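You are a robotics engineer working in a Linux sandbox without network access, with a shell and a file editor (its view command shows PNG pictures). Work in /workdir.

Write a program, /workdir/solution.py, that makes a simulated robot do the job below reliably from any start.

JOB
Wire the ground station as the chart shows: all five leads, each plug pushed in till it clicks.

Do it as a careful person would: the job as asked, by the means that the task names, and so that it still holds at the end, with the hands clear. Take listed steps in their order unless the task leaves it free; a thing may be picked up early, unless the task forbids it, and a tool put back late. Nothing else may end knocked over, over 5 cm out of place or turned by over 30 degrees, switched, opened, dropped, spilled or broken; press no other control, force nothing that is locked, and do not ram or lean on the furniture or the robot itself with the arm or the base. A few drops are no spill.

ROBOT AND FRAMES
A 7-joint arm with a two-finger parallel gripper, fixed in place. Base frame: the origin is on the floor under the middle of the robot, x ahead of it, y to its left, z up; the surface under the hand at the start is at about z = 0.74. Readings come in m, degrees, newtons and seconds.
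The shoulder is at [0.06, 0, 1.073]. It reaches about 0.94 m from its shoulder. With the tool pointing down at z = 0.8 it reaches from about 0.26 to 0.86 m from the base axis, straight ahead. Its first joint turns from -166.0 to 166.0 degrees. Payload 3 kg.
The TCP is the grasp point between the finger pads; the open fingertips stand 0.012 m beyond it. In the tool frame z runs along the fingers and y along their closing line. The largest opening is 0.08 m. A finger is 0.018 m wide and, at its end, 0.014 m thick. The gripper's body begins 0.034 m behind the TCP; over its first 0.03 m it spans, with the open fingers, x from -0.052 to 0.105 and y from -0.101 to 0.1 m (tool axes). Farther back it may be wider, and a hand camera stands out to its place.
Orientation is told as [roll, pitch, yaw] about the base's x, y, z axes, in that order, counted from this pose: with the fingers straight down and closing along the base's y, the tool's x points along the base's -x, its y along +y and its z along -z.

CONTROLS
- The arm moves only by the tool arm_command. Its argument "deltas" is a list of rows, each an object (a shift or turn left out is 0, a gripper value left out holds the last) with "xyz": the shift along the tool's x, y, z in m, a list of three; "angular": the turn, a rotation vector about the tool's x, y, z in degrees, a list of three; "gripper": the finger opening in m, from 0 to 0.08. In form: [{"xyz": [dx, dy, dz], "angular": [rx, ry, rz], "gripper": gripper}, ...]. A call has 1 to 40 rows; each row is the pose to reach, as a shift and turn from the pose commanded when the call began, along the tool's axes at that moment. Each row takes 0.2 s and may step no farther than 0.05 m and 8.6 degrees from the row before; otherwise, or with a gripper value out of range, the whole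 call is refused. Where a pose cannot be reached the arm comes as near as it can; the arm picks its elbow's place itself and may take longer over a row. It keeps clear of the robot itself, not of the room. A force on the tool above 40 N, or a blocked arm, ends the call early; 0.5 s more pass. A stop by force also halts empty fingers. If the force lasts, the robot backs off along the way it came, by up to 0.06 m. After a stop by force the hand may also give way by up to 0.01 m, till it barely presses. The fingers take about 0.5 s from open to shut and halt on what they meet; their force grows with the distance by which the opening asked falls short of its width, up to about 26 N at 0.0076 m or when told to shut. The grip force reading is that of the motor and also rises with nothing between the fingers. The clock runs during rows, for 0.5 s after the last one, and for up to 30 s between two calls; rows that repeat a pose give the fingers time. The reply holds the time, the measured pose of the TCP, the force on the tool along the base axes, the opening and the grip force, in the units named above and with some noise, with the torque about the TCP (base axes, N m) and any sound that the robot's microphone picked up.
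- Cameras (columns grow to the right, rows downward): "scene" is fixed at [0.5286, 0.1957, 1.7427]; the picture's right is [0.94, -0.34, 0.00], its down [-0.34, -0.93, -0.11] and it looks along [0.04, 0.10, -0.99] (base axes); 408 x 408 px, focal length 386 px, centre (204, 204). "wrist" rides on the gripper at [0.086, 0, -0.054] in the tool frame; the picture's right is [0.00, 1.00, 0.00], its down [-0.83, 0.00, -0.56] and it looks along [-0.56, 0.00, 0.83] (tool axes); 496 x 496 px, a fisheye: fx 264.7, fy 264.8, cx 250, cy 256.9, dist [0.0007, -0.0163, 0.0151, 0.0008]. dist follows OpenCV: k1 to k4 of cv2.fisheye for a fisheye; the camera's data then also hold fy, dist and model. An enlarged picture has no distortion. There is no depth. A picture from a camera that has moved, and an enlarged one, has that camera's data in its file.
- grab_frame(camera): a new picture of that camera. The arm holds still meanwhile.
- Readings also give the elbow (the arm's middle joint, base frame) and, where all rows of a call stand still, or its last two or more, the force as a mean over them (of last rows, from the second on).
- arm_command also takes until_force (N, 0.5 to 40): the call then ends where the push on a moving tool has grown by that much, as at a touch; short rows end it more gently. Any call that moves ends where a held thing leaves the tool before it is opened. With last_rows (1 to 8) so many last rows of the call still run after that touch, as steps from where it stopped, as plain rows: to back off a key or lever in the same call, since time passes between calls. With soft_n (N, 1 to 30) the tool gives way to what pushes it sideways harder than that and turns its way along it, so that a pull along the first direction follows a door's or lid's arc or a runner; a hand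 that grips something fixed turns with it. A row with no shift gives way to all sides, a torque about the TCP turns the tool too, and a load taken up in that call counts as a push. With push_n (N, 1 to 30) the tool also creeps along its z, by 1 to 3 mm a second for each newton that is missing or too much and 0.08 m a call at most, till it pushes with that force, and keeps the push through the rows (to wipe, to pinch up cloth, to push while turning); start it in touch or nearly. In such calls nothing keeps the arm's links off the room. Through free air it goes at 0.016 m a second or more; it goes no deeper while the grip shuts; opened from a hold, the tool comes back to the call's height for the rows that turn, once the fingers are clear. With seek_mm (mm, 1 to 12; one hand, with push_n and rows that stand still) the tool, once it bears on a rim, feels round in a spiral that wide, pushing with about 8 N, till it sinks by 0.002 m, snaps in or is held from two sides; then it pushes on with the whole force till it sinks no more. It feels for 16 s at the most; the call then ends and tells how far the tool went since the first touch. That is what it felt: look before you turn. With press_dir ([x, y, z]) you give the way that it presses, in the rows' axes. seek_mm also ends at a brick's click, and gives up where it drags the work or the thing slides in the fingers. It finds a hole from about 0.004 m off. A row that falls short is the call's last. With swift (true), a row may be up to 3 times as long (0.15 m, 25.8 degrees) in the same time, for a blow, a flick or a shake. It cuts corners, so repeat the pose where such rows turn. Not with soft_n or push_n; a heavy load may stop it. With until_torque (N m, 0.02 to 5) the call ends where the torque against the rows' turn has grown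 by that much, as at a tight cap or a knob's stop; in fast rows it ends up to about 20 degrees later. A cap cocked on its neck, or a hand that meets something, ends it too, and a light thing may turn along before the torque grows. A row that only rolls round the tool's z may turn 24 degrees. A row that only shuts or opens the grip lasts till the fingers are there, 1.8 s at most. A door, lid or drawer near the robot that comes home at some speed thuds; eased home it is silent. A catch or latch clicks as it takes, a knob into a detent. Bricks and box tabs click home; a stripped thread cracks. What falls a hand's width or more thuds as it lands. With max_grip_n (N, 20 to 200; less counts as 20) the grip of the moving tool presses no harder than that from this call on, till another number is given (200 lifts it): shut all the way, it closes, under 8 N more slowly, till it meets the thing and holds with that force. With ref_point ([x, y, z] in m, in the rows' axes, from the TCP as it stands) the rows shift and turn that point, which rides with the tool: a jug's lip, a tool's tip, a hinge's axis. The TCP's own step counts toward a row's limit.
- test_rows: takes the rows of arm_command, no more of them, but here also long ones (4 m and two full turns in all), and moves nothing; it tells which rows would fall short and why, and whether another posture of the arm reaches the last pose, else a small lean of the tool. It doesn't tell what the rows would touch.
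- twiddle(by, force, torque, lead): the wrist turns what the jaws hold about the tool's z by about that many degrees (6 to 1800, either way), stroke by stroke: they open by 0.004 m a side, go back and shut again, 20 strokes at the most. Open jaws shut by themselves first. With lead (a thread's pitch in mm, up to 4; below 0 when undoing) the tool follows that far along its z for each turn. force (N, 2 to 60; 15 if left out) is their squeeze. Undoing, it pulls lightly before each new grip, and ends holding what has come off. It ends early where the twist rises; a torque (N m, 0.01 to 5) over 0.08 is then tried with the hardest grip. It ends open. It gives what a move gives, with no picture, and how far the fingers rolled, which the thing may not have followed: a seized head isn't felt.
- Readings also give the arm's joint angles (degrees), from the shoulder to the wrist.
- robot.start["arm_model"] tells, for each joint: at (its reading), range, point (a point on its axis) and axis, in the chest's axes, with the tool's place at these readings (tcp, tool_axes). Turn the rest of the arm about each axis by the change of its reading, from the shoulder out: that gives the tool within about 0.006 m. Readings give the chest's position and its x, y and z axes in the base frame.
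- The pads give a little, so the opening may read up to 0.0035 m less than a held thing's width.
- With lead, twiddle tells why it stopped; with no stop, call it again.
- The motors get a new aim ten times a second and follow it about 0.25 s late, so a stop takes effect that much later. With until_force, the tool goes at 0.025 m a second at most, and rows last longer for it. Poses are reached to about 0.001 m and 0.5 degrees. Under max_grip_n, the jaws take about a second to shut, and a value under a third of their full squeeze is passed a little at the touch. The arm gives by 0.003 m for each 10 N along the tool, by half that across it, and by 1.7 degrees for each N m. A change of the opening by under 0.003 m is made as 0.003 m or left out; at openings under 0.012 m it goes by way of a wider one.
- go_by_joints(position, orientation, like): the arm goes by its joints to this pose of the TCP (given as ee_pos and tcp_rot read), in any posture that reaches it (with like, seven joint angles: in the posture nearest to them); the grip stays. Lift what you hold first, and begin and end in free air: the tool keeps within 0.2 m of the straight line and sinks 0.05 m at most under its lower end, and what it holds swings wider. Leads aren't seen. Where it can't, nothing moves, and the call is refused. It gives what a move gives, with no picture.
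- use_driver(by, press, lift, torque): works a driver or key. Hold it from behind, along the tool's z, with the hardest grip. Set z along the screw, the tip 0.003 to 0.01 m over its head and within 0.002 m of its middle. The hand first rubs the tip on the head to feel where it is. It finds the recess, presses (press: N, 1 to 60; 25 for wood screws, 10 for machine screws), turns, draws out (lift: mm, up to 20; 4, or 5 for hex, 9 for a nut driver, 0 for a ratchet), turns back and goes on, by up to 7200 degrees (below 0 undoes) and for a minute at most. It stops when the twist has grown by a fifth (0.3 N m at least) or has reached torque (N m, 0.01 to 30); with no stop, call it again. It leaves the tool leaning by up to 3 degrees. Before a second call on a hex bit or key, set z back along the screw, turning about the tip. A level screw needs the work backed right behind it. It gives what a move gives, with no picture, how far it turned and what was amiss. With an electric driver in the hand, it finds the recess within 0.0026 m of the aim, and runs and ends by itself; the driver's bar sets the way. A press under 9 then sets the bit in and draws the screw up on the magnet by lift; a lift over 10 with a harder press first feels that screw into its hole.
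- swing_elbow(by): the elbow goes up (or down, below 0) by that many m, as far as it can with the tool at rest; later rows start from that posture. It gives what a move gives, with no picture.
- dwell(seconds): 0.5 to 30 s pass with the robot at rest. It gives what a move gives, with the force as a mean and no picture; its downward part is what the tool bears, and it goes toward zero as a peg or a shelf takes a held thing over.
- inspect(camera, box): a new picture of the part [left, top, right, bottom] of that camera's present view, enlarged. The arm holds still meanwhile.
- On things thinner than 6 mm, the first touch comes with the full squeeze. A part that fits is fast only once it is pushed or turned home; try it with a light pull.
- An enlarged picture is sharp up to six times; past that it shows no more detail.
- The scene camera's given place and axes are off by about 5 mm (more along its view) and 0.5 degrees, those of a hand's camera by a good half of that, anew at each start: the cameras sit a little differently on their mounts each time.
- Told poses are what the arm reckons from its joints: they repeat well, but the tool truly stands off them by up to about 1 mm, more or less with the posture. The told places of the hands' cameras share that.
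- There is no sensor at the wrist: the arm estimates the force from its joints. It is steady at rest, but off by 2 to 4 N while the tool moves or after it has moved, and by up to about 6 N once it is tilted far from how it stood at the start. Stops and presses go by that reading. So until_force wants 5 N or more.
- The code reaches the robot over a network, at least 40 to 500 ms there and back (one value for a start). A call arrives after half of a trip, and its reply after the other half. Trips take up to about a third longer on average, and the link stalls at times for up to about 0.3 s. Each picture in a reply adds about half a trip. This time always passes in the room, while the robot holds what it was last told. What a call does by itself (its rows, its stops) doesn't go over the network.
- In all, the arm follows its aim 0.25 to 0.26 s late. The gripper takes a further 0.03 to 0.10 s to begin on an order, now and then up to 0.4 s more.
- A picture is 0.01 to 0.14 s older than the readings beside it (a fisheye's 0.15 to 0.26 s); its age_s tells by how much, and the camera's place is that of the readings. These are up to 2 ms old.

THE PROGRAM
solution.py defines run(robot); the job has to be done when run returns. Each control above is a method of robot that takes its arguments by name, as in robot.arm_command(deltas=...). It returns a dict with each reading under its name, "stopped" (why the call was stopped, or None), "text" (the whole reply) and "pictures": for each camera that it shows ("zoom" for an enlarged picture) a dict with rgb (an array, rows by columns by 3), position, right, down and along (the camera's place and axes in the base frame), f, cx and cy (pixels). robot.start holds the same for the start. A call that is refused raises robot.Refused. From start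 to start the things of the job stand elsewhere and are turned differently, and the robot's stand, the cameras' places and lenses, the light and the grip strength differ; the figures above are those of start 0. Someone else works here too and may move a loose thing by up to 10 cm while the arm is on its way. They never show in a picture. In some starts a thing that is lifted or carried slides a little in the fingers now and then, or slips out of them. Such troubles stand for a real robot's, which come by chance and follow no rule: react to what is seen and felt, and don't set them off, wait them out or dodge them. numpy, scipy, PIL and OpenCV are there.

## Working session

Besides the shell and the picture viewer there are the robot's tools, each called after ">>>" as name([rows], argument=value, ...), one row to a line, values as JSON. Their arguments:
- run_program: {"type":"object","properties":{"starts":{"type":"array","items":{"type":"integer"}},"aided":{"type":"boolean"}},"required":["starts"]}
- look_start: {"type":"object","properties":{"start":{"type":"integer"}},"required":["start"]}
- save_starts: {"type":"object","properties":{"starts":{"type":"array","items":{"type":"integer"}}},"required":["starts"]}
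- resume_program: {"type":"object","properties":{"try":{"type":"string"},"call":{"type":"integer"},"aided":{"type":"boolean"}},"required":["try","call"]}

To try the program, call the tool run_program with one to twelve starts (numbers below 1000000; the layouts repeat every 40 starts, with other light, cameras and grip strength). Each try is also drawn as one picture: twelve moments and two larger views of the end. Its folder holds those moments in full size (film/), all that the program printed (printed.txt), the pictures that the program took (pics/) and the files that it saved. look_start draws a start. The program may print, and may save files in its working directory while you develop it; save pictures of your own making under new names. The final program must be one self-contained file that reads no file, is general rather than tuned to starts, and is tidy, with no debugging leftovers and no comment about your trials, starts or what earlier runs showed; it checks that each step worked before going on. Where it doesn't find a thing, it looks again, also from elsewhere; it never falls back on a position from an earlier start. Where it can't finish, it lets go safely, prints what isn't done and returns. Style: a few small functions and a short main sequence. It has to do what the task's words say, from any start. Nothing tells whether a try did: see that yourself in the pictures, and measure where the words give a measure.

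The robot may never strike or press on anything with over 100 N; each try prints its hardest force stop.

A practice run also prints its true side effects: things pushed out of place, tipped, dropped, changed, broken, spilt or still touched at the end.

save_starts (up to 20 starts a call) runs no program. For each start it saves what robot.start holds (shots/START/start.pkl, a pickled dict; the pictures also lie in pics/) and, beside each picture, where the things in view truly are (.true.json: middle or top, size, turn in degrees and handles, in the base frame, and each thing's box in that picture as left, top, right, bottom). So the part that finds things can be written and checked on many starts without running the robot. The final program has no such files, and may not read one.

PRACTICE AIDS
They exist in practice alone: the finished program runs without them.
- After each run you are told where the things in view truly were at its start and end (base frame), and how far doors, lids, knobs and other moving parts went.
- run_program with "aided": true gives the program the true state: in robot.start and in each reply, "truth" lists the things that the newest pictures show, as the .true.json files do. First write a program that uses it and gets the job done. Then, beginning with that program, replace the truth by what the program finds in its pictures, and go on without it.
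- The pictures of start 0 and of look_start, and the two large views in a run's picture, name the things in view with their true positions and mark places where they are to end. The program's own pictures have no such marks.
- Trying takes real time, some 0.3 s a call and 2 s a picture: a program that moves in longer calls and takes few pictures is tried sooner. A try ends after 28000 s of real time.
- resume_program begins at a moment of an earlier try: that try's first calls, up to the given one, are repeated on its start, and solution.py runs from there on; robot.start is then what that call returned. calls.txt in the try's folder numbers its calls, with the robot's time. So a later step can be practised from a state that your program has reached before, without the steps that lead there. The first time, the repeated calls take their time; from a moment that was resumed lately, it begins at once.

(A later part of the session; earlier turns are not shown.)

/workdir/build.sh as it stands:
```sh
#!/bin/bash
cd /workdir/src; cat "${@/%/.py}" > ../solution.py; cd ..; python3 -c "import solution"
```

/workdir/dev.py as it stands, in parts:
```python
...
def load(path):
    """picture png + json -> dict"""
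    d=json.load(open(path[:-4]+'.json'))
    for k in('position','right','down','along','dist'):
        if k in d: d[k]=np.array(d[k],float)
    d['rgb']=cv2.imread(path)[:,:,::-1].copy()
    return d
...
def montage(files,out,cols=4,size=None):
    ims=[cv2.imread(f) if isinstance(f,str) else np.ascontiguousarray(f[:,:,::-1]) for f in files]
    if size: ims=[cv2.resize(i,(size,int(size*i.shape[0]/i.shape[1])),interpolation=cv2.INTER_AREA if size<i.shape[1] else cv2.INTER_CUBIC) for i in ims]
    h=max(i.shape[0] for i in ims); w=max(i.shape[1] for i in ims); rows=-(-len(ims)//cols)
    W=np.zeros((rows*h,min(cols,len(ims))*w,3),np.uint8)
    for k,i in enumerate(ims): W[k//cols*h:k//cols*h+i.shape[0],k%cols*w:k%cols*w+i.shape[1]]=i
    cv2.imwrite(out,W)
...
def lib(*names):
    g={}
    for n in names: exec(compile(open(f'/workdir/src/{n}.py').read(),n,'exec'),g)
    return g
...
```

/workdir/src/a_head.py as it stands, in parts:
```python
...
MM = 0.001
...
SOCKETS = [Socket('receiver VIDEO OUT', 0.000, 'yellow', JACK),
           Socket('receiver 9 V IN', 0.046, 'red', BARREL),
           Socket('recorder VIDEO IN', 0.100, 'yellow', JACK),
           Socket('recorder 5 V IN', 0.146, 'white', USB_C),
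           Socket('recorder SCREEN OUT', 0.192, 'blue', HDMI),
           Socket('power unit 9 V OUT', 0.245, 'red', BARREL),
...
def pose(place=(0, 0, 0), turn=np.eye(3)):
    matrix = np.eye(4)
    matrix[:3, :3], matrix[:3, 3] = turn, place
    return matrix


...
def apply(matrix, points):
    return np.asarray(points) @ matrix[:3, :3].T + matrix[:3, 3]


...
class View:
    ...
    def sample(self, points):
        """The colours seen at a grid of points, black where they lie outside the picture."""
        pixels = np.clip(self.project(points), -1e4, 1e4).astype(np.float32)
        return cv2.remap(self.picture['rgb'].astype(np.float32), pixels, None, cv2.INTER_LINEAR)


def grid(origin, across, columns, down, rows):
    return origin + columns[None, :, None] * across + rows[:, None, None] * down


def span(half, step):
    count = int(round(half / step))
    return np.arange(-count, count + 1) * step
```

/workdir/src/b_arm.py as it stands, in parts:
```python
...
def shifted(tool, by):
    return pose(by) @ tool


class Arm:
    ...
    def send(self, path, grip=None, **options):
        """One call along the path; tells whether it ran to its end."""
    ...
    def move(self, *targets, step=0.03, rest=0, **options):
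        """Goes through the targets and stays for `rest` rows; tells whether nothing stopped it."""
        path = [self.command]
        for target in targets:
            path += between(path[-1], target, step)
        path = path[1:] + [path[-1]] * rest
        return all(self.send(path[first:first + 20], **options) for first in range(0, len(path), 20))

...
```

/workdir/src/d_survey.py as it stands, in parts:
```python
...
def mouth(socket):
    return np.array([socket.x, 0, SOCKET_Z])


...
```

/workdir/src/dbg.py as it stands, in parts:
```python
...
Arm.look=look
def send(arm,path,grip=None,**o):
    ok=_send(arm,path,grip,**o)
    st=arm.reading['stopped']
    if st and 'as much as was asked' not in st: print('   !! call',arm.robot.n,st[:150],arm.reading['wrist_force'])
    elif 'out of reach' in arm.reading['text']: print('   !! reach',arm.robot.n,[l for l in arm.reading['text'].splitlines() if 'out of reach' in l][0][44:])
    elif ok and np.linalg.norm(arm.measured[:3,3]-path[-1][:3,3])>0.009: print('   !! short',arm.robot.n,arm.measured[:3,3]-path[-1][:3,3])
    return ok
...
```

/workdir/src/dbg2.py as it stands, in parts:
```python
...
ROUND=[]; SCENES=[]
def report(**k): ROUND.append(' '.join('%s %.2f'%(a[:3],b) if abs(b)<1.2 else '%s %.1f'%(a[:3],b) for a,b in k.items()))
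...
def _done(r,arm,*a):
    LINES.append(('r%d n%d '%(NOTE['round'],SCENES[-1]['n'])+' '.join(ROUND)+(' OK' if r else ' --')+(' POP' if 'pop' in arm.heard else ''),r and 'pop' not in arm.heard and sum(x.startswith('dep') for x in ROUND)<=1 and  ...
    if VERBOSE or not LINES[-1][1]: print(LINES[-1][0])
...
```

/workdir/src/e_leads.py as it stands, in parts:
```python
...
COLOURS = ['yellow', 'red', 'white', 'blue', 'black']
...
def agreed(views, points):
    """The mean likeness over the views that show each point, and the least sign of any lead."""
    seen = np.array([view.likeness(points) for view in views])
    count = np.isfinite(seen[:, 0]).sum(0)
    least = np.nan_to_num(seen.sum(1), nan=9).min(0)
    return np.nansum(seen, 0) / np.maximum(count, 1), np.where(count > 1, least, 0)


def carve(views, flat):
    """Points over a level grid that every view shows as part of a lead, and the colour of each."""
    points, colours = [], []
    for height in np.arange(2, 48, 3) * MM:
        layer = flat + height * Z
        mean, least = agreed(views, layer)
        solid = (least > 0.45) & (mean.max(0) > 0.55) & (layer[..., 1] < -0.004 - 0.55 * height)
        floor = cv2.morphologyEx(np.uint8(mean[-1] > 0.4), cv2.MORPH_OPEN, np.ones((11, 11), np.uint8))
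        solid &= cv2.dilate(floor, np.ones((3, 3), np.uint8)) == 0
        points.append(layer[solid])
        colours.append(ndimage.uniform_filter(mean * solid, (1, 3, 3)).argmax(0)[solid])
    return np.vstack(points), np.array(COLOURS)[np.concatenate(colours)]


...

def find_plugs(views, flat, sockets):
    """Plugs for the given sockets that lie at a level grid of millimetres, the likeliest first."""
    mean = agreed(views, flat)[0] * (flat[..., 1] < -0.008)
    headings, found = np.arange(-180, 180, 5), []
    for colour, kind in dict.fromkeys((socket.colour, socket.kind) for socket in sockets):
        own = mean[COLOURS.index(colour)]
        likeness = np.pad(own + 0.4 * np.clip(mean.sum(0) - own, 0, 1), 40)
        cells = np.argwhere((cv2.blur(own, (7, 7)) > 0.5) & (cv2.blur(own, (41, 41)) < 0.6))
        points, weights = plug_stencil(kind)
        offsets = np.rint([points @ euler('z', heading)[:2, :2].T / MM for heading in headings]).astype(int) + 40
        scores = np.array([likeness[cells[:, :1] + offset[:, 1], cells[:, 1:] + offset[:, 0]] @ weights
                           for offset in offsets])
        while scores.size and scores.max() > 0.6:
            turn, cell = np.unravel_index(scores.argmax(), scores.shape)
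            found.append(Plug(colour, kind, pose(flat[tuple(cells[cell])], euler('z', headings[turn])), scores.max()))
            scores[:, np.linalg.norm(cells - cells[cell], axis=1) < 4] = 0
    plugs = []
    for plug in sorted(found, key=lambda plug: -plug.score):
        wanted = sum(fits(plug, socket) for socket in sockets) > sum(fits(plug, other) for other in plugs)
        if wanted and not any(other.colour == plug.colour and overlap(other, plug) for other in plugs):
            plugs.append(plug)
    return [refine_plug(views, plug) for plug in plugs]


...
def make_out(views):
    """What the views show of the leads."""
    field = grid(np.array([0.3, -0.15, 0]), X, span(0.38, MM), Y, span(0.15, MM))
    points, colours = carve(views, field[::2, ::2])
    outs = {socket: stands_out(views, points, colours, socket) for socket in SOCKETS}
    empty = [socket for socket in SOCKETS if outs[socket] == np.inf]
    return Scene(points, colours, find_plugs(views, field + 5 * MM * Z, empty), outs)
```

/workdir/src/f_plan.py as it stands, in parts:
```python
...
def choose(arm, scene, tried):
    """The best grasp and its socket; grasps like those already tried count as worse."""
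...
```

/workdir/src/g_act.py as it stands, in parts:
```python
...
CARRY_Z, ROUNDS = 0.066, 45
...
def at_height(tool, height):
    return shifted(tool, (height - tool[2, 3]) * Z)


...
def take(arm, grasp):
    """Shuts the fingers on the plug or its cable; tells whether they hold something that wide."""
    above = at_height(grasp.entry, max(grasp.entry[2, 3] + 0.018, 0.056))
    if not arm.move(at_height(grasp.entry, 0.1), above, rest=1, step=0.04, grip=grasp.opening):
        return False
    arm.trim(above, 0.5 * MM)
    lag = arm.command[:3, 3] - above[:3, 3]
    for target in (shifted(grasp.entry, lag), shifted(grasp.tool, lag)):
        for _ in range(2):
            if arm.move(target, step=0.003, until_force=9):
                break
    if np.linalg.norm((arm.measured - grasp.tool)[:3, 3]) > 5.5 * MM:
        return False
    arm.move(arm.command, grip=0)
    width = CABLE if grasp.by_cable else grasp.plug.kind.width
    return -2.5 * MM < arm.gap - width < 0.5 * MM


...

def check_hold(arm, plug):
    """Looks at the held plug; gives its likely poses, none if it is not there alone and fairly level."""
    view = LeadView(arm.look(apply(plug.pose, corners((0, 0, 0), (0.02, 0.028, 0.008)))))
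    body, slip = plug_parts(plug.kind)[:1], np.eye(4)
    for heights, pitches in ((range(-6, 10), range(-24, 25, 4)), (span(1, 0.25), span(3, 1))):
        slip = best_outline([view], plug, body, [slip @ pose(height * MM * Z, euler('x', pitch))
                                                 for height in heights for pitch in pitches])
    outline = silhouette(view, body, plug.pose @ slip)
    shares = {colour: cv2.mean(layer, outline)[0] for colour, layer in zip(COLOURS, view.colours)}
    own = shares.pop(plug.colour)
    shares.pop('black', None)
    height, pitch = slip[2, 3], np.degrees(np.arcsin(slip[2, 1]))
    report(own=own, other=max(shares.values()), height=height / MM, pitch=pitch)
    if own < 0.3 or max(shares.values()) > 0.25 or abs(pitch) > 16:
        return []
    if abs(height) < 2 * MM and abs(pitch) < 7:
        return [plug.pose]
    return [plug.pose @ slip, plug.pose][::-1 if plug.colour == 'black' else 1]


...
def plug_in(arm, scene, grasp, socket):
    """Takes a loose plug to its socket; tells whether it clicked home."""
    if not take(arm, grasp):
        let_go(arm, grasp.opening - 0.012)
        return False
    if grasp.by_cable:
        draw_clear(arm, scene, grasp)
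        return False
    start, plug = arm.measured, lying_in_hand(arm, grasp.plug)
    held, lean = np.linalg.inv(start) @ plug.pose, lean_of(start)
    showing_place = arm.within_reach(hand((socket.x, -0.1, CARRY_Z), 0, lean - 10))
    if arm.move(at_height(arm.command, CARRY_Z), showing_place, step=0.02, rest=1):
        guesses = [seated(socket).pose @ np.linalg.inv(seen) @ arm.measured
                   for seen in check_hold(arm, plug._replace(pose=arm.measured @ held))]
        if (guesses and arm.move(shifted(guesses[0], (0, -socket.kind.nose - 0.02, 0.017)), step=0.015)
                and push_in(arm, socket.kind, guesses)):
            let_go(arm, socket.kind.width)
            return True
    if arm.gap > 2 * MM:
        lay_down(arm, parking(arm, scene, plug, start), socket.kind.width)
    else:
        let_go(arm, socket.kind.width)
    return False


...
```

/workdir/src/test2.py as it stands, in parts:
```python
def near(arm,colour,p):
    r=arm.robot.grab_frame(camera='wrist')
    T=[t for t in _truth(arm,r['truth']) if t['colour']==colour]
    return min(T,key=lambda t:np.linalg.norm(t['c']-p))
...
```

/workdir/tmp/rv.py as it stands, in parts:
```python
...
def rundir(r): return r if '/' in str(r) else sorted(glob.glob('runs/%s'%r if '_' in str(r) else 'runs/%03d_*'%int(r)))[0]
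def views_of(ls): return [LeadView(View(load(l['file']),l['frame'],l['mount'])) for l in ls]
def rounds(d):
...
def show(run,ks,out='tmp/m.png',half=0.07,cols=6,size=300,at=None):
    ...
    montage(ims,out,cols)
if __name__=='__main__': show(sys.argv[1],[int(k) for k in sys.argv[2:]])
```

View /workdir/tmp/m.png

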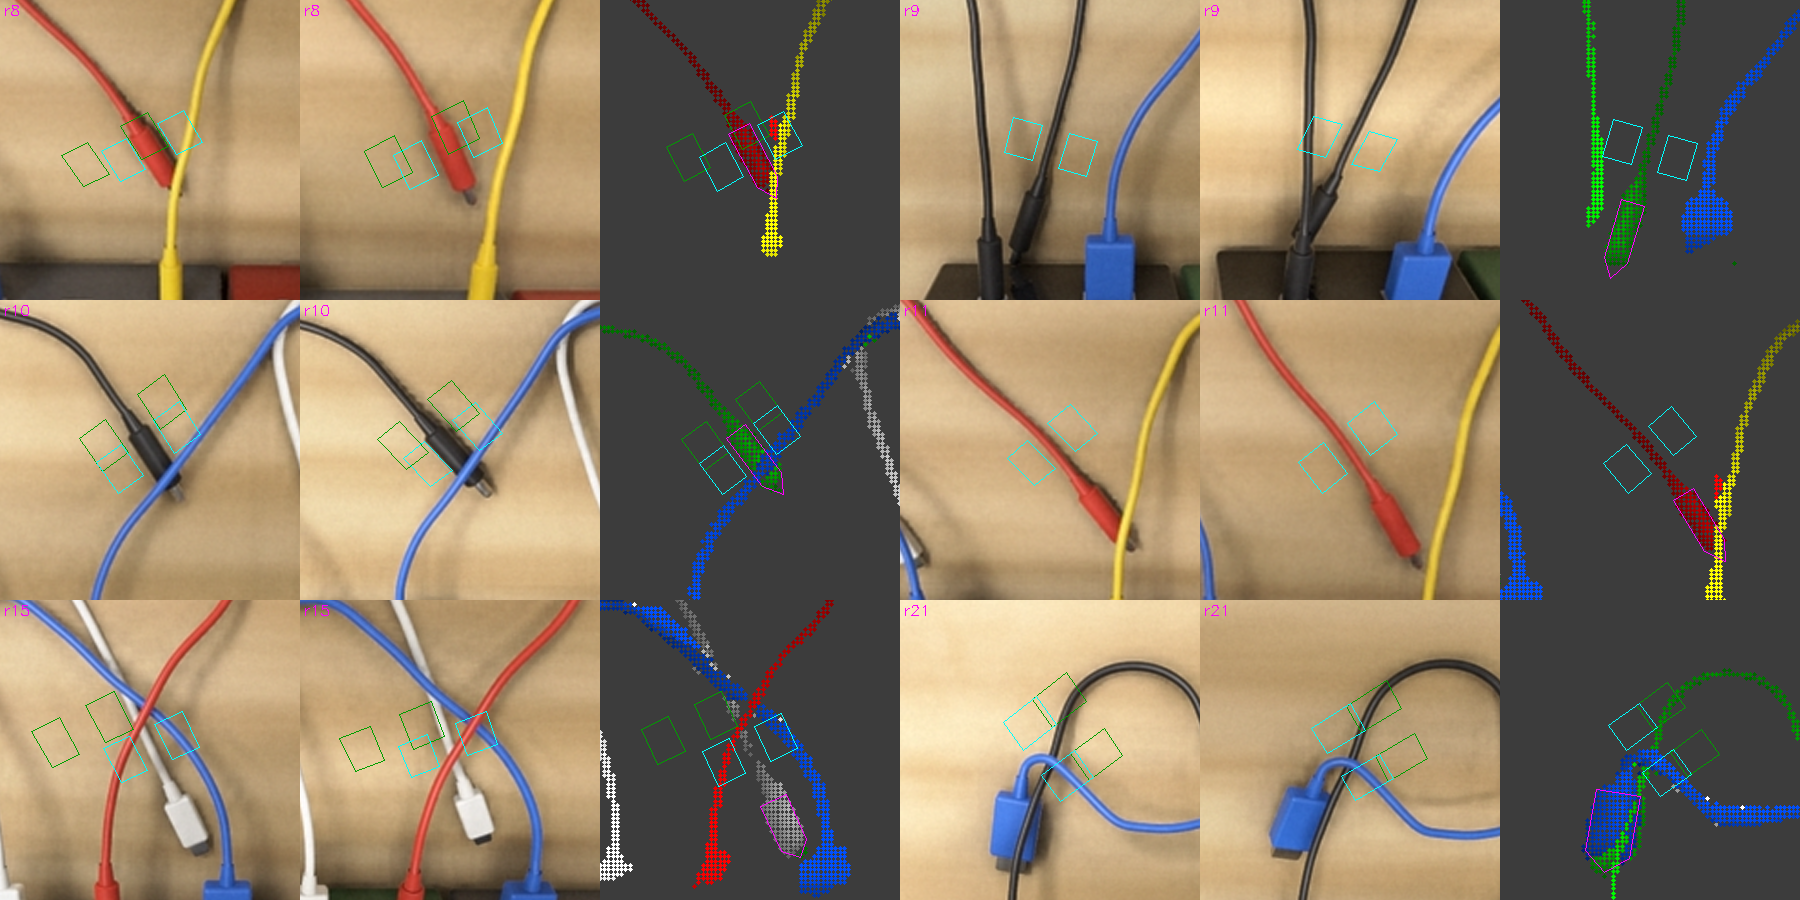

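```bash
cd /workdir && cat > tmp/t10.py <<'E'
from rv import *
S=pickle.load(open(rundir(20)+'/scenes.pkl','rb'))
for k,s in enumerate(S): print(k,' '.join('%4.1f'%(o*1e3) for o in s['outs']),[(p[0][:3],int(p[2][0,3]*1e3),int(p[2][1,3]*1e3)) for p in s['plugs'] if p[0] in('blue','white')] if k>8 else '')
show(20,[10,11,16,17,20,21],at=(0.39,-0.08,0.02),half=0.11)
E
./py tmp/t10.py
```

```text
0  inf  inf  inf  inf  inf  inf  inf  inf  inf  inf 
1  0.5  inf  inf  inf  inf  inf  inf  inf  inf  inf 
2  0.8  inf  inf  inf  inf  inf  inf  inf  inf  0.5 
3  0.8  inf  inf  inf  0.2  inf  inf  inf  inf  0.8 
4  0.0  inf  inf  inf  0.0  inf  0.0  inf  inf  1.0 
5  0.0  inf  inf  inf  0.0  inf  0.0  inf  0.0  inf 
6  0.5  inf  inf  inf  0.2  0.5  0.0  inf  0.0  0.0 
7  0.0  inf  inf  inf  0.0  0.2  0.0  inf  0.0  0.5 
8  0.8  inf  0.8  inf  0.0  0.2  0.0  inf  0.0  0.0 
9  0.5  inf  0.2  inf  0.0  0.0  0.0  inf  0.0  0.5 [('whi', 212, -48)]
10  0.0  inf  0.5  inf  0.0  0.0  0.0  inf  0.5  0.0 [('whi', 211, -47)]
11  0.2  inf  0.5  inf  0.0  0.2  0.0  1.0  inf  0.0 [('whi', 212, -47), ('blu', 451, -87)]
12  0.0  inf  0.2  inf  0.0  0.0  0.0  inf  inf  1.2 [('whi', 211, -47), ('blu', 452, -87)]
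13  0.8  1.0  0.8  inf  0.0  0.5  0.0  inf  inf  2.0 [('whi', 211, -47), ('blu', 451, -87)]
14  1.2  1.0  0.8  inf  0.0  0.5  0.0  0.0  inf  0.2 [('whi', 211, -47), ('blu', 451, -87)]
15  1.0  0.5  0.0  inf  0.0  0.2  0.0  0.0  inf  2.0 [('whi', 212, -47), ('blu', 451, -87)]
16  0.0  0.5  0.2  inf  0.2  0.5  0.0  inf  inf  0.0 [('whi', 204, -45), ('blu', 450, -87)]
17  0.8  0.5  0.8  inf  0.0  0.2  0.0  0.2  inf  0.0 [('whi', 204, -45), ('blu', 449, -87)]
18  0.2  0.2  0.2  inf  0.0  0.0  0.0  inf  inf  0.0 [('whi', 204, -45), ('blu', 450, -86)]
19  0.2  0.5  0.8  inf  0.2  0.2  0.0  inf  inf  1.0 [('whi', 205, -46), ('blu', 450, -86)]
20  0.5  0.8  1.0  inf  0.0  0.8  0.0  0.0  inf  0.0 [('whi', 205, -46), ('blu', 449, -86)]
21  0.0  0.0  0.0  inf  0.0  0.2  0.0  0.0  inf  0.0 [('whi', 204, -45), ('blu', 450, -86)]
22  0.5  0.0  0.2  inf  0.0  0.0  0.0  inf  inf  0.0 [('whi', 204, -45), ('blu', 453, -79)]
```

View /workdir/tmp/m.png

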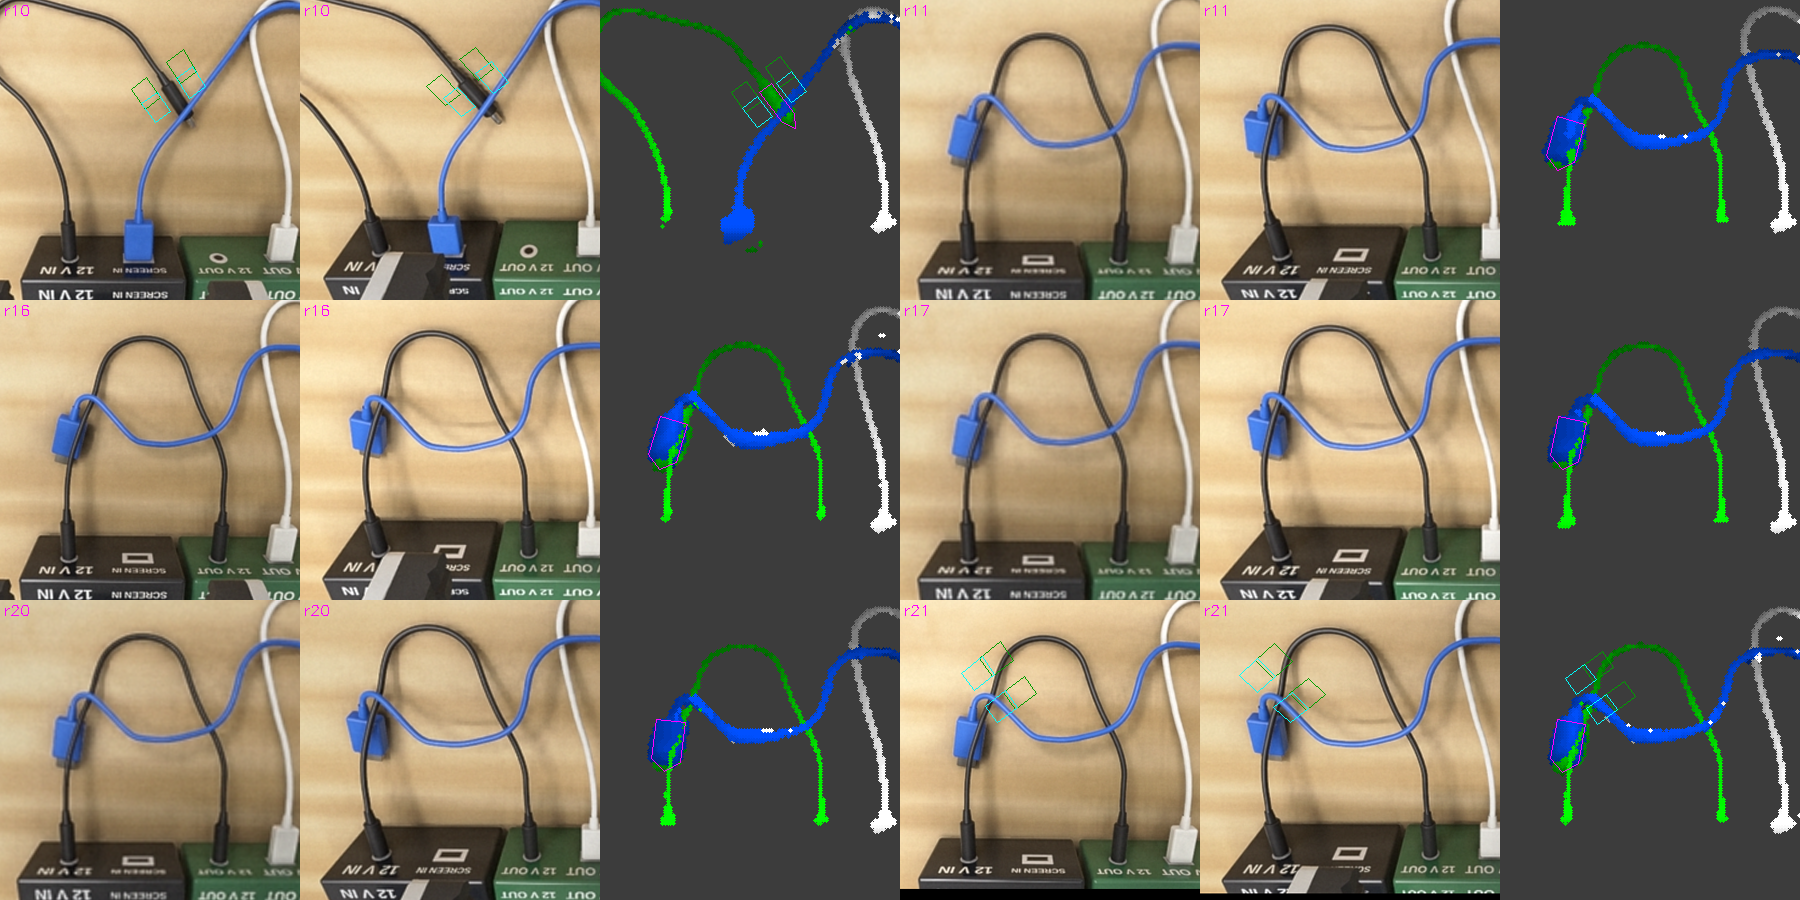

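```bash
cd /workdir && cat > tmp/ed.py <<'E'
def sub(p,*pairs):
    p='/workdir/src/'+p+'.py'; s=open(p).read()
    for a,b in pairs:
        assert s.count(a)==1,(s.count(a),a)
        s=s.replace(a,b)
    open(p,'w').write(s)
def between(p,a,b,new):
    p='/workdir/src/'+p+'.py'; s=open(p).read(); i=s.index(a); j=s.index(b,i) if b else len(s)
    open(p,'w').write(s[:i]+new+s[j:])
E
cat > tmp/e1.py <<'E'
from ed import *
sub('e_leads',("""        floor = cv2.morphologyEx(np.uint8(mean[-1] > 0.4), cv2.MORPH_OPEN, np.ones((11, 11), np.uint8))
        solid &= cv2.dilate(floor, np.ones((3, 3), np.uint8)) == 0
""","""        solid &= ~(floor & (mean.argmax(0) == COLOURS.index('black')))
"""),("def carve(views, flat):","def carve(views, flat, floor):"),
("def find_plugs(views, flat, sockets):","def find_plugs(views, flat, floor, sockets):"),
("""    headings, found = np.arange(-180""","""    mean[COLOURS.index('black'), floor] = 0
    headings, found = np.arange(-180"""),
("""    points, colours = carve(views, field[::2, ::2])
""","""    dark = (agreed(views, field)[0][COLOURS.index('black')] > 0.5) & (field[..., 1] < -0.012)
    floor = ndimage.maximum_filter(ndimage.minimum_filter(dark, 33), 75)
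    points, colours = carve(views, field[::2, ::2], floor[::2, ::2])
"""),("field + 5 * MM * Z, empty)","field + 5 * MM * Z, floor, empty)"))
sub('g_act',("for target in (shifted(grasp.entry, lag), shifted(grasp.tool, lag)):\n        for _ in range(2):\n            if arm.move(target, step=0.003, until_force=9):\n                break\n",
"""for target in (grasp.entry, at_height(grasp.tool, grasp.entry[2, 3]), grasp.tool):
        if not any(arm.move(shifted(target, lag), step=0.003, until_force=9) for _ in range(2)):
            break
"""),
("[plug.pose @ slip, plug.pose][::-1 if plug.colour == 'black' else 1]","[plug.pose, plug.pose @ slip]"),
("""    if arm.move(at_height(arm.command, CARRY_Z), showing_place, step=0.02, rest=1):""",
"""    if back_out(arm, scene, plug) and arm.move(at_height(arm.command, CARRY_Z), showing_place, step=0.02, rest=1):"""),
("def check_hold(",'''def back_out(arm, scene, plug):
    """Draws the held plug back from under any cable that its nose would take along."""
    across, along, height = apply(np.linalg.inv(plug.pose), scene.points[scene.colours != plug.colour]).T
    tip = plug.kind.body / 2 + plug.kind.nose
    over = (abs(across) < plug.kind.width / 2 + 3 * MM) & (along > -0.012) & (along < tip + 4 * MM) & (height > 7 * MM)
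    if over.sum() < 8:
        return True
    far = tip + 8 * MM - np.percentile(along[over], 10)
    report(back=far / MM)
    raised = shifted(arm.command, 3 * MM * Z)
    return arm.move(raised, shifted(raised, -far * plug.pose[:3, 1]), step=0.008)


def check_hold('''))
sub('b_arm',("path = path[1:] + [path[-1]] * rest","path = path[1:] + [path[-1]] * rest"))
sub('dbg',("def send(arm,path,grip=None,**o):\n    ok=_send(arm,path,grip,**o)\n","HEARD=[]\ndef send(arm,path,grip=None,**o):\n    ok=_send(arm,path,grip,**o)\n    for l in arm.reading['text'].splitlines():\n        if l.startswith('heard') and l!='heard: snap': ROUND.append('<%s@%d>'%(l[7:],arm.robot.n))\n"))
sub('dbg2',("r and 'pop' not in arm.heard and","r and not any(x[0]=='<' for x in ROUND) and"))
E
./py tmp/e1.py; sed -n '/def move/,/def trim/p' src/b_arm.py
```

```text
    def move(self, *targets, step=0.03, rest=0, **options):
        """Goes through the targets and stays for `rest` rows; tells whether nothing stopped it."""
        path = [self.command]
        for target in targets:
            path += between(path[-1], target, step)
        path = path[1:] + [path[-1]] * rest
        return all(self.send(path[first:first + 20], **options) for first in range(0, len(path), 20))

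    def trim(self, target, within=0.3 * MM):
```

```bash
cd /workdir && cat > tmp/e1.py <<'E'
from ed import *
between('g_act','def back_out(','def check_hold(','''def back_out(arm, scene, plug, entry):
    """Draws the held plug back from under any cable that its nose would take along."""
    across, along, height = apply(np.linalg.inv(plug.pose), scene.points).T
    tip = plug.kind.body / 2 + plug.kind.nose
    over = ((abs(across) < plug.kind.width / 2 + 3 * MM) & (along < tip + 4 * MM)
            & (along > (entry - plug.pose)[:3, 3] @ plug.pose[:3, 1])
            & (height > np.where(scene.colours == plug.colour, 18 * MM, 7 * MM)))
    if over.sum() < 8:
        return True
    far = tip + 8 * MM - np.percentile(along[over], 10)
    report(back=far / MM)
    raised = shifted(arm.command, 3 * MM * Z)
    return arm.move(raised, shifted(raised, -far * plug.pose[:3, 1]), step=0.008)


''')
sub('g_act',("if back_out(arm, scene, plug) and arm.move(at_height(arm.command, CARRY_Z), showing_place, step=0.02, rest=1):","if (back_out(arm, scene, plug, grasp.entry)\n            and arm.move(at_height(arm.command, CARRY_Z), showing_place, step=0.02, rest=1)):"))
E
./py tmp/e1.py; cat > b.sh <<'E'
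#!/bin/bash
cd /workdir; ./build.sh a_head b_arm c_station d_survey e_leads f_plan g_act dbg dbg2 ${1:-quiet}
E
chmod +x b.sh; ./b.sh verbose
```

```text
(no output)
```

>>> run_program(starts=[5,77])

```text
start 5: the program ran to its end; ended at 759 s after 507 calls; force stops 0; side effects: none; picture: runs/021_start5/film.png
truly, at the start (base frame, m): yellow lead middle [0.319, 0.477, 0.742]; yellow lead plug middle [0.393, 0.544, 0.745], turned -62.0 degrees; yellow lead plug middle [0.416, 0.502, 0.745], turned -62.0 degrees; red lead middle [0.377, 0.453, 0.744]; red lead plug middle [0.486, 0.503, 0.745], turned -82.0 degrees; red lead plug middle [0.493, 0.455, 0.745], turned -82.0 degrees; white lead middle [0.505, 0.344, 0.742]; white lead plug middle [0.558, 0.431, 0.744], turned -45.0 degrees; white lead plug middle [0.592, 0.396, 0.744], turned -45.0 degrees; blue lead middle [0.512, 0.201, 0.742]; blue lead plug middle [0.558, 0.308, 0.745], turned -35.0 degrees; blue lead plug middle [0.598, 0.281, 0.745], turned -35.0 degrees; black lead middle [0.702, 0.168, 0.742]; black lead plug middle [0.729, 0.262, 0.745], turned -30.0 degrees; black lead plug middle [0.771, 0.238, 0.745], turned -30.0 degrees
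truly, at the end (base frame, m): yellow lead middle [0.418, 0.517, 0.76]; yellow lead plug middle [0.45, 0.617, 0.776], turned -45.0 degrees; yellow lead plug middle [0.521, 0.546, 0.776], turned -45.0 degrees; red lead middle [0.478, 0.439, 0.758]; red lead plug middle [0.48, 0.582, 0.776], turned -45.0 degrees; red lead plug middle [0.621, 0.441, 0.776], turned -45.0 degrees; white lead middle [0.536, 0.401, 0.762]; white lead plug middle [0.552, 0.512, 0.776], turned -45.0 degrees; white lead plug middle [0.654, 0.409, 0.776], turned -45.0 degrees; blue lead middle [0.573, 0.342, 0.757]; blue lead plug middle [0.583, 0.479, 0.776], turned -45.0 degrees; blue lead plug middle [0.725, 0.334, 0.776], turned -57.0 degrees; black lead middle [0.663, 0.271, 0.761]; black lead plug middle [0.686, 0.376, 0.776], turned -45.0 degrees; black lead plug middle [0.766, 0.296, 0.776], turned -44.0 degrees; lithium cell middle [0.99, 0.049, 0.779], turned 135.0 degrees
r0 n38 0 yel (9,-106,5) h-16 s1.27 c0.2 a-3 | dz -0.2 gap -1.4 | own 0.77 oth 0.00 hei 0.75 pit 5.0 dep -10.5 pus -1.14 OK
r1 n68 9 bla (494,-52,5) h15 s1.21 c0.2 a-3 | dz -0.3 gap -1.4 | own 0.93 oth 0.01 hei -5.2 pit 10.0 dep -5.4 pus -0.05 OK
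r2 n101 4 blu (294,-152,5) h9 s1.00 c0.2 a-3 | dz 0.1 gap -0.7 | bac 31.9 own 0.98 oth 0.00 hei 0.50 pit 0.00 pus 0.15 OK
r3 n134 6 whi (256,-66,5) h0 s1.21 c0.2 a-3 | dz 0.1 gap -0.9 | own 0.90 oth 0.00 hei 1.2 pit 7.0 pus 0.02 OK
r4 n164 8 blu (341,-140,6) h-58 s1.07 c0.4 a-3 | dz -0.0 gap -0.7 | bac 33.4 own 0.98 oth 0.00 hei 1.00 pit 0.00 pus -1.4 OK
r5 n197 5 red (143,-95,5) h-37 s1.23 c0.2 a-3 | dz 0.4 gap -1.4 | own 0.91 oth 0.00 hei 0.50 pit 3.0 dep -6.2 pus -0.90 OK
r6 n230 2 yel (76,-91,5) h-37 s1.27 c0.2 a-3 | dz 0.9 gap -1.4 | own 0.75 oth 0.02 hei -1.5 pit 21.0 park (59,-89) --
r7 n253 2 yel (69,-81,5) h-35 s1.24 c0.2 a-3 | dz 0.8 gap -1.4 | own 0.72 oth 0.02 hei -1.5 pit 23.0 park (69,-99) --
r8 n276 1 red (108,-67,5) h26 s1.26 c3.3 a0 m-10 | dz 4.1 gap -1.4 | own 0.88 oth 0.00 hei 1.00 pit 3.0 dep -7.3 pus -2.4 OK
r9 n309 2 yel (79,-92,5) h-40 s1.16 c6.0 CABLE a-39 m-4 | dz 0.3 gap -1.4 | park (49,-129) --
r10 n332 2 yel (119,-112,5) h-55 s1.22 c0.2 a-3 | dz 0.1 gap -1.4 | own 0.79 oth 0.00 hei 1.2 pit 1.00 dep -8.5 pus -1.6 OK
r11 n365 7 bla (437,-24,5) h-17 s0.97 c6.0 CABLE a-40 | dz 0.3 gap -1.4 | park (410,-119) --
r12 n387 7 bla (368,-108,4) h35 s1.04 c2.6 a-3 e(14,-21,5) | dz 0.2 gap -1.4 | bac 31.5 own 0.97 oth 0.01 hei -0.75 pit 6.0 dep -6.1 pus -0.82 OK
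r13 n421 3 whi (201,-29,6) h19 s0.96 c9.8 CABLE a-67 e(27,-12,13) | dz 0.3 gap -1.7 | park (220,-179) <pop@428> -- POP
r14 n443 3 whi (216,-209,4) h72 s1.23 c1.4 a0 | dz 0.0 gap -0.8 | bac 25.2 own 0.91 oth 0.00 hei -0.50 pit 7.0 pus 2.2 OK
r15 n476 4 blu (152,-238,5) h90 s1.15 c2.0 a-3 e(13,0,5) | dz 0.0 gap -0.7 | bac 32.3 own 0.98 oth 0.01 hei 1.00 pit 1.00 pus -0.73 OK
10 of 10 plugs have clicked home.
rounds 16 cal 35 0.20 outs [1.2, 1.0, 1.5, 0.2, 0.2, 0.8, 0.0, 0.0, 1.2, 1.5] real 598

start 77: the program ran to its end; ended at 489 s after 353 calls; force stops 0; side effects: none; picture: runs/021_start77/film.png
truly, at the start (base frame, m): yellow lead middle [0.272, 0.527, 0.742]; yellow lead plug middle [0.346, 0.594, 0.745], turned -62.0 degrees; yellow lead plug middle [0.368, 0.551, 0.745], turned -62.0 degrees; red lead middle [0.4, 0.386, 0.744]; red lead plug middle [0.43, 0.506, 0.745], turned -21.0 degrees; red lead plug middle [0.469, 0.474, 0.745], turned -21.0 degrees; white lead middle [0.419, 0.382, 0.744]; white lead plug middle [0.503, 0.439, 0.745], turned -70.0 degrees; white lead plug middle [0.519, 0.393, 0.744], turned -68.0 degrees; blue lead middle [0.503, 0.341, 0.745]; blue lead plug middle [0.581, 0.425, 0.745], turned -54.0 degrees; blue lead plug middle [0.609, 0.386, 0.745], turned -54.0 degrees; black lead middle [0.508, 0.258, 0.742]; black lead plug middle [0.565, 0.337, 0.745], turned -50.0 degrees; black lead plug middle [0.596, 0.301, 0.745], turned -50.0 degrees
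truly, at the end (base frame, m): yellow lead middle [0.383, 0.552, 0.759]; yellow lead plug middle [0.415, 0.652, 0.776], turned -45.0 degrees; yellow lead plug middle [0.485, 0.582, 0.776], turned -45.0 degrees; red lead middle [0.442, 0.474, 0.76]; red lead plug middle [0.445, 0.617, 0.776], turned -45.0 degrees; red lead plug middle [0.585, 0.477, 0.776], turned -46.0 degrees; white lead middle [0.512, 0.442, 0.763]; white lead plug middle [0.517, 0.548, 0.776], turned 136.0 degrees; white lead plug middle [0.619, 0.445, 0.776], turned 135.0 degrees; blue lead middle [0.552, 0.366, 0.761]; blue lead plug middle [0.548, 0.514, 0.776], turned -45.0 degrees; blue lead plug middle [0.694, 0.368, 0.776], turned -45.0 degrees; black lead middle [0.628, 0.307, 0.758]; black lead plug middle [0.651, 0.411, 0.775], turned -45.0 degrees; black lead plug middle [0.731, 0.332, 0.776], turned -45.0 degrees; lithium cell middle [0.955, 0.085, 0.779], turned 135.0 degrees
r0 n38 0 yel (-8,-104,5) h-16 s1.30 c0.2 a-3 | dz 0.4 gap -1.4 | own 0.71 oth 0.00 hei 1.2 pit 2.0 dep -8.5 pus -0.29 OK
r1 n70 2 yel (77,-70,4) h-33 s1.25 c0.6 a-3 m10 | dz 0.3 gap -1.0 | own 0.77 oth 0.00 hei 0.75 pit 5.0 dep -8.3 pus -0.06 OK
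r2 n100 9 bla (376,-131,4) h-4 s1.05 c0.2 a-3 | dz 0.2 gap -1.3 | own 0.95 oth 0.01 hei 0.75 pit 2.0 dep -6.8 pus -0.56 OK
r3 n130 5 red (164,-99,5) h23 s1.26 c0.2 a-3 | dz 0.3 gap -1.3 | own 0.92 oth 0.00 hei -0.50 pit 7.0 dep -6.0 pus -0.13 OK
r4 n161 8 blu (325,-62,5) h-9 s1.00 c0.2 a-3 | dz 0.4 gap -0.7 | own 0.98 oth 0.01 hei 0.25 pit 1.00 pus -0.22 OK
r5 n190 7 bla (342,-114,4) h59 s1.23 c0.2 a-3 | dz 0.2 gap -1.3 | own 0.98 oth 0.00 hei -1.8 pit 9.0 dep -5.6 pus 0.51 OK
r6 n221 1 red (106,-95,5) h38 s1.19 c2.6 a-3 e(16,-20,5) | dz 0.3 gap -1.3 | bac 18.9 own 0.92 oth 0.00 hei -0.75 pit 7.0 dep -5.7 pus 0.17 OK
r7 n253 4 blu (279,-52,6) h25 s0.93 c1.2 a-3 m-10 l6 | dz 0.1 gap -0.7 | own 0.99 oth 0.00 hei -0.50 pit -1.00 pus 0.34 OK
r8 n282 6 whi (265,-118,6) h-9 s0.97 c5.6 a-3 z17 e(4,25,0) | dz -1.2 gap -0.6 | own 0.88 oth 0.00 hei 0.25 pit 8.0 pus 0.92 OK
r9 n314 3 whi (209,-105,4) h89 s0.93 c2.7 a-3 e(-25,0,5) | dz -0.1 gap -0.9 | own 0.89 oth 0.00 hei 0.25 pit -10.0 pus -0.62 pus 2.5 OK
10 of 10 plugs have clicked home.
rounds 10 cal 35 0.20 outs [1.2, 1.2, 1.5, 0.2, 0.2, 0.8, 0.2, 2.5, 0.0, 2.0] real 406
```

```bash
cd /workdir && cat >> tmp/rv.py <<'E'
def overview(run,k,size=(900,420)):
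    V=views_of(rounds(run)[k]['scan']); V.sort(key=lambda v:v.eye[0])
    P=grid(np.array([0.25,-0.12,0.015]),-X,span(0.33,0.66/size[0]),Y,span(0.33*size[1]/size[0],0.66/size[0]))
    W=[V[0],V[2],V[4]]; near=np.argmin([abs(P[...,0]-v.eye[0]) for v in W],0)
    S=[v.sample(P) for v in W]; im=np.choose(near[...,None],S).astype(np.uint8)
    cv2.putText(im,'%s r%d'%(run,k),(3,15),0,0.5,(255,0,255),1); return im
E
python3 - <<'E'
s=open('/workdir/tmp/rv.py').read()
m="if __name__=='__main__': show(sys.argv[1],[int(k) for k in sys.argv[2:]])\n"
s=s.replace(m,'')+"if __name__=='__main__':\n    if sys.argv[1]=='o': montage([overview(sys.argv[2],int(k)) for k in sys.argv[3:]],'tmp/m.png',2)\n    else: show(sys.argv[1],[int(k) for k in sys.argv[2:]])\n"
open('/workdir/tmp/rv.py','w').write(s)
E
./py tmp/rv.py o 021_start5 2 12 13 14 15 16
```

```text
(no output)
```

View /workdir/tmp/m.png

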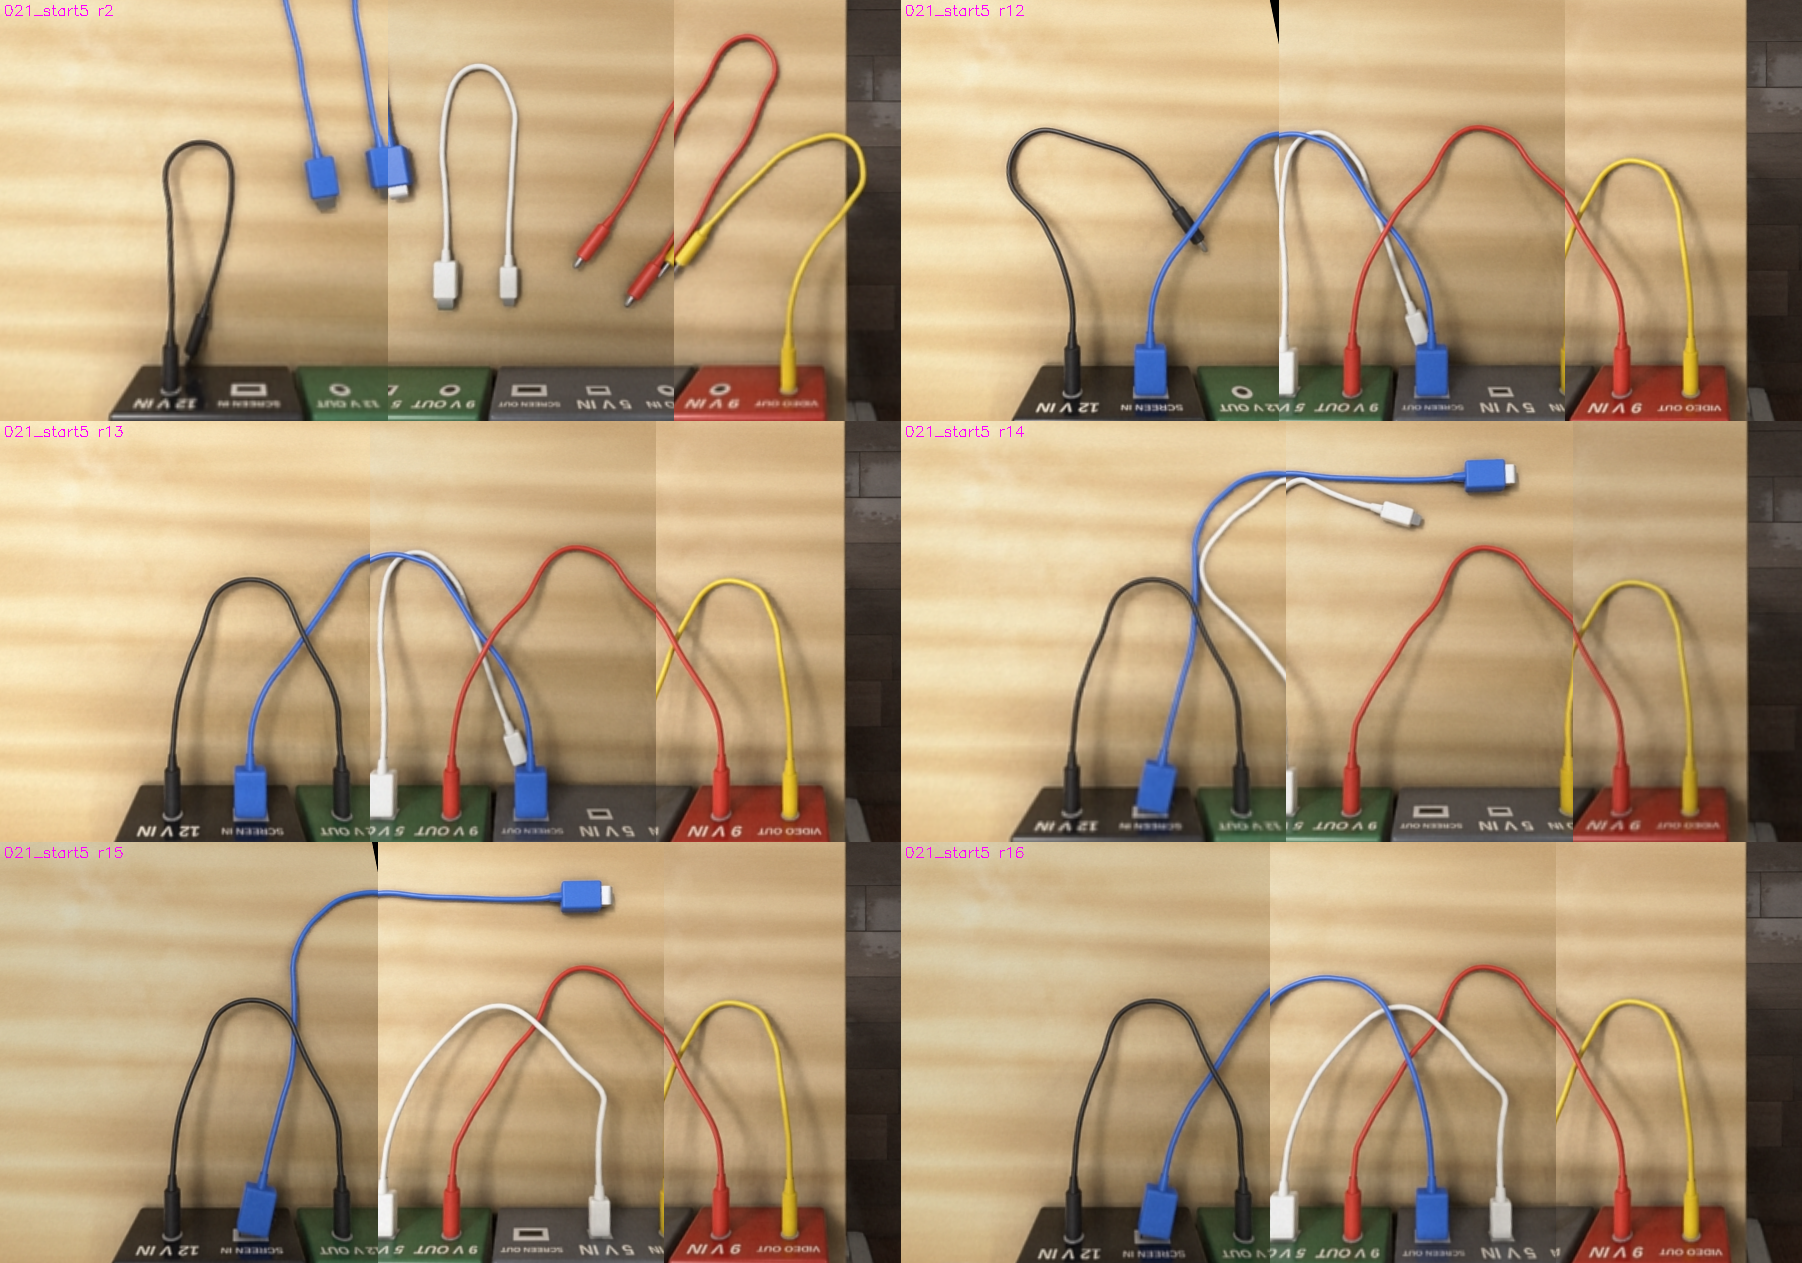

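```bash
cd /workdir && cat > tmp/t11.py <<'E'
from rv import *
for run in ('021_start5','021_start77','020_start5'):
    S=pickle.load(open(rundir(run)+'/scenes.pkl','rb')); A={i:[] for i in range(10)}
    for k,s in enumerate(S):
        for i,so in enumerate(SOCKETS):
            if s['outs'][i]<1:
                d=s['points'][s['colours']==so.colour]-mouth(so)+(so.kind.body+0.006)*Y
                d=d[(abs(d)<(0.014,0.005,0.012)).all(1)]
                A[i].append(np.median(d,0)[[0,2]]*1e3 if 0 else d.mean(0)[[0,2]]*1e3)
    print(run,' '.join('%d:x%+.1f..%+.1f z%+.1f..%+.1f'%(i,np.min(a,0)[0],np.max(a,0)[0],np.min(a,0)[1],np.max(a,0)[1]) for i,a in A.items() if a))
ims=[]
for run,ks in (('021_start5',(0,1,6,7,8,10,14)),('021_start77',(3,5,8,9))):
    R=rounds(run)
    for k in ks: ims.append(cv2.resize(load(R[k]['other'][0]['file'])['rgb'],(300,300)))
montage(ims,'tmp/m.png',6)
E
./py tmp/t11.py
```

```text
021_start5 0:x-0.1..+0.5 z+0.7..+3.1 1:x-0.1..+0.5 z+0.3..+1.5 2:x-0.3..+0.2 z-0.5..+0.5 3:x-0.0..+0.6 z+0.4..+0.8 4:x-1.7..-0.3 z+3.3..+4.2 5:x-1.7..-0.7 z+1.1..+2.2 6:x-0.8..+0.4 z+1.1..+3.2 7:x-0.5..-0.0 z+0.2..+2.5 8:x-7.7..+0.2 z+1.7..+5.2 9:x-3.6..-0.1 z-0.6..+5.1
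021_start77 0:x+0.2..+0.8 z+0.3..+2.0 1:x+0.6..+0.8 z+0.4..+1.8 2:x-0.3..+0.2 z-0.7..+0.3 3:x+1.3..+1.3 z+2.2..+2.2 4:x-1.0..-0.5 z+3.7..+4.2 5:x-1.9..-0.6 z+1.6..+2.8 6:x+0.4..+0.7 z+2.2..+3.5 7:x+0.1..+0.3 z-0.8..+1.2 8:x-2.4..+0.3 z+3.1..+5.2 9:x-1.2..-0.4 z+0.7..+4.3
020_start5 0:x+0.2..+1.1 z+0.7..+3.0 1:x+0.3..+0.8 z-0.4..+1.5 2:x-0.3..+0.4 z-0.2..+1.0 4:x-1.4..-0.6 z+3.7..+4.3 5:x-1.9..-0.4 z+1.0..+2.6 6:x-0.5..+0.7 z+1.5..+3.8 7:x+0.2..+0.5 z-0.1..+0.4 8:x-1.2..+0.6 z+2.3..+5.4 9:x-0.3..+1.1 z-2.5..+0.7
```

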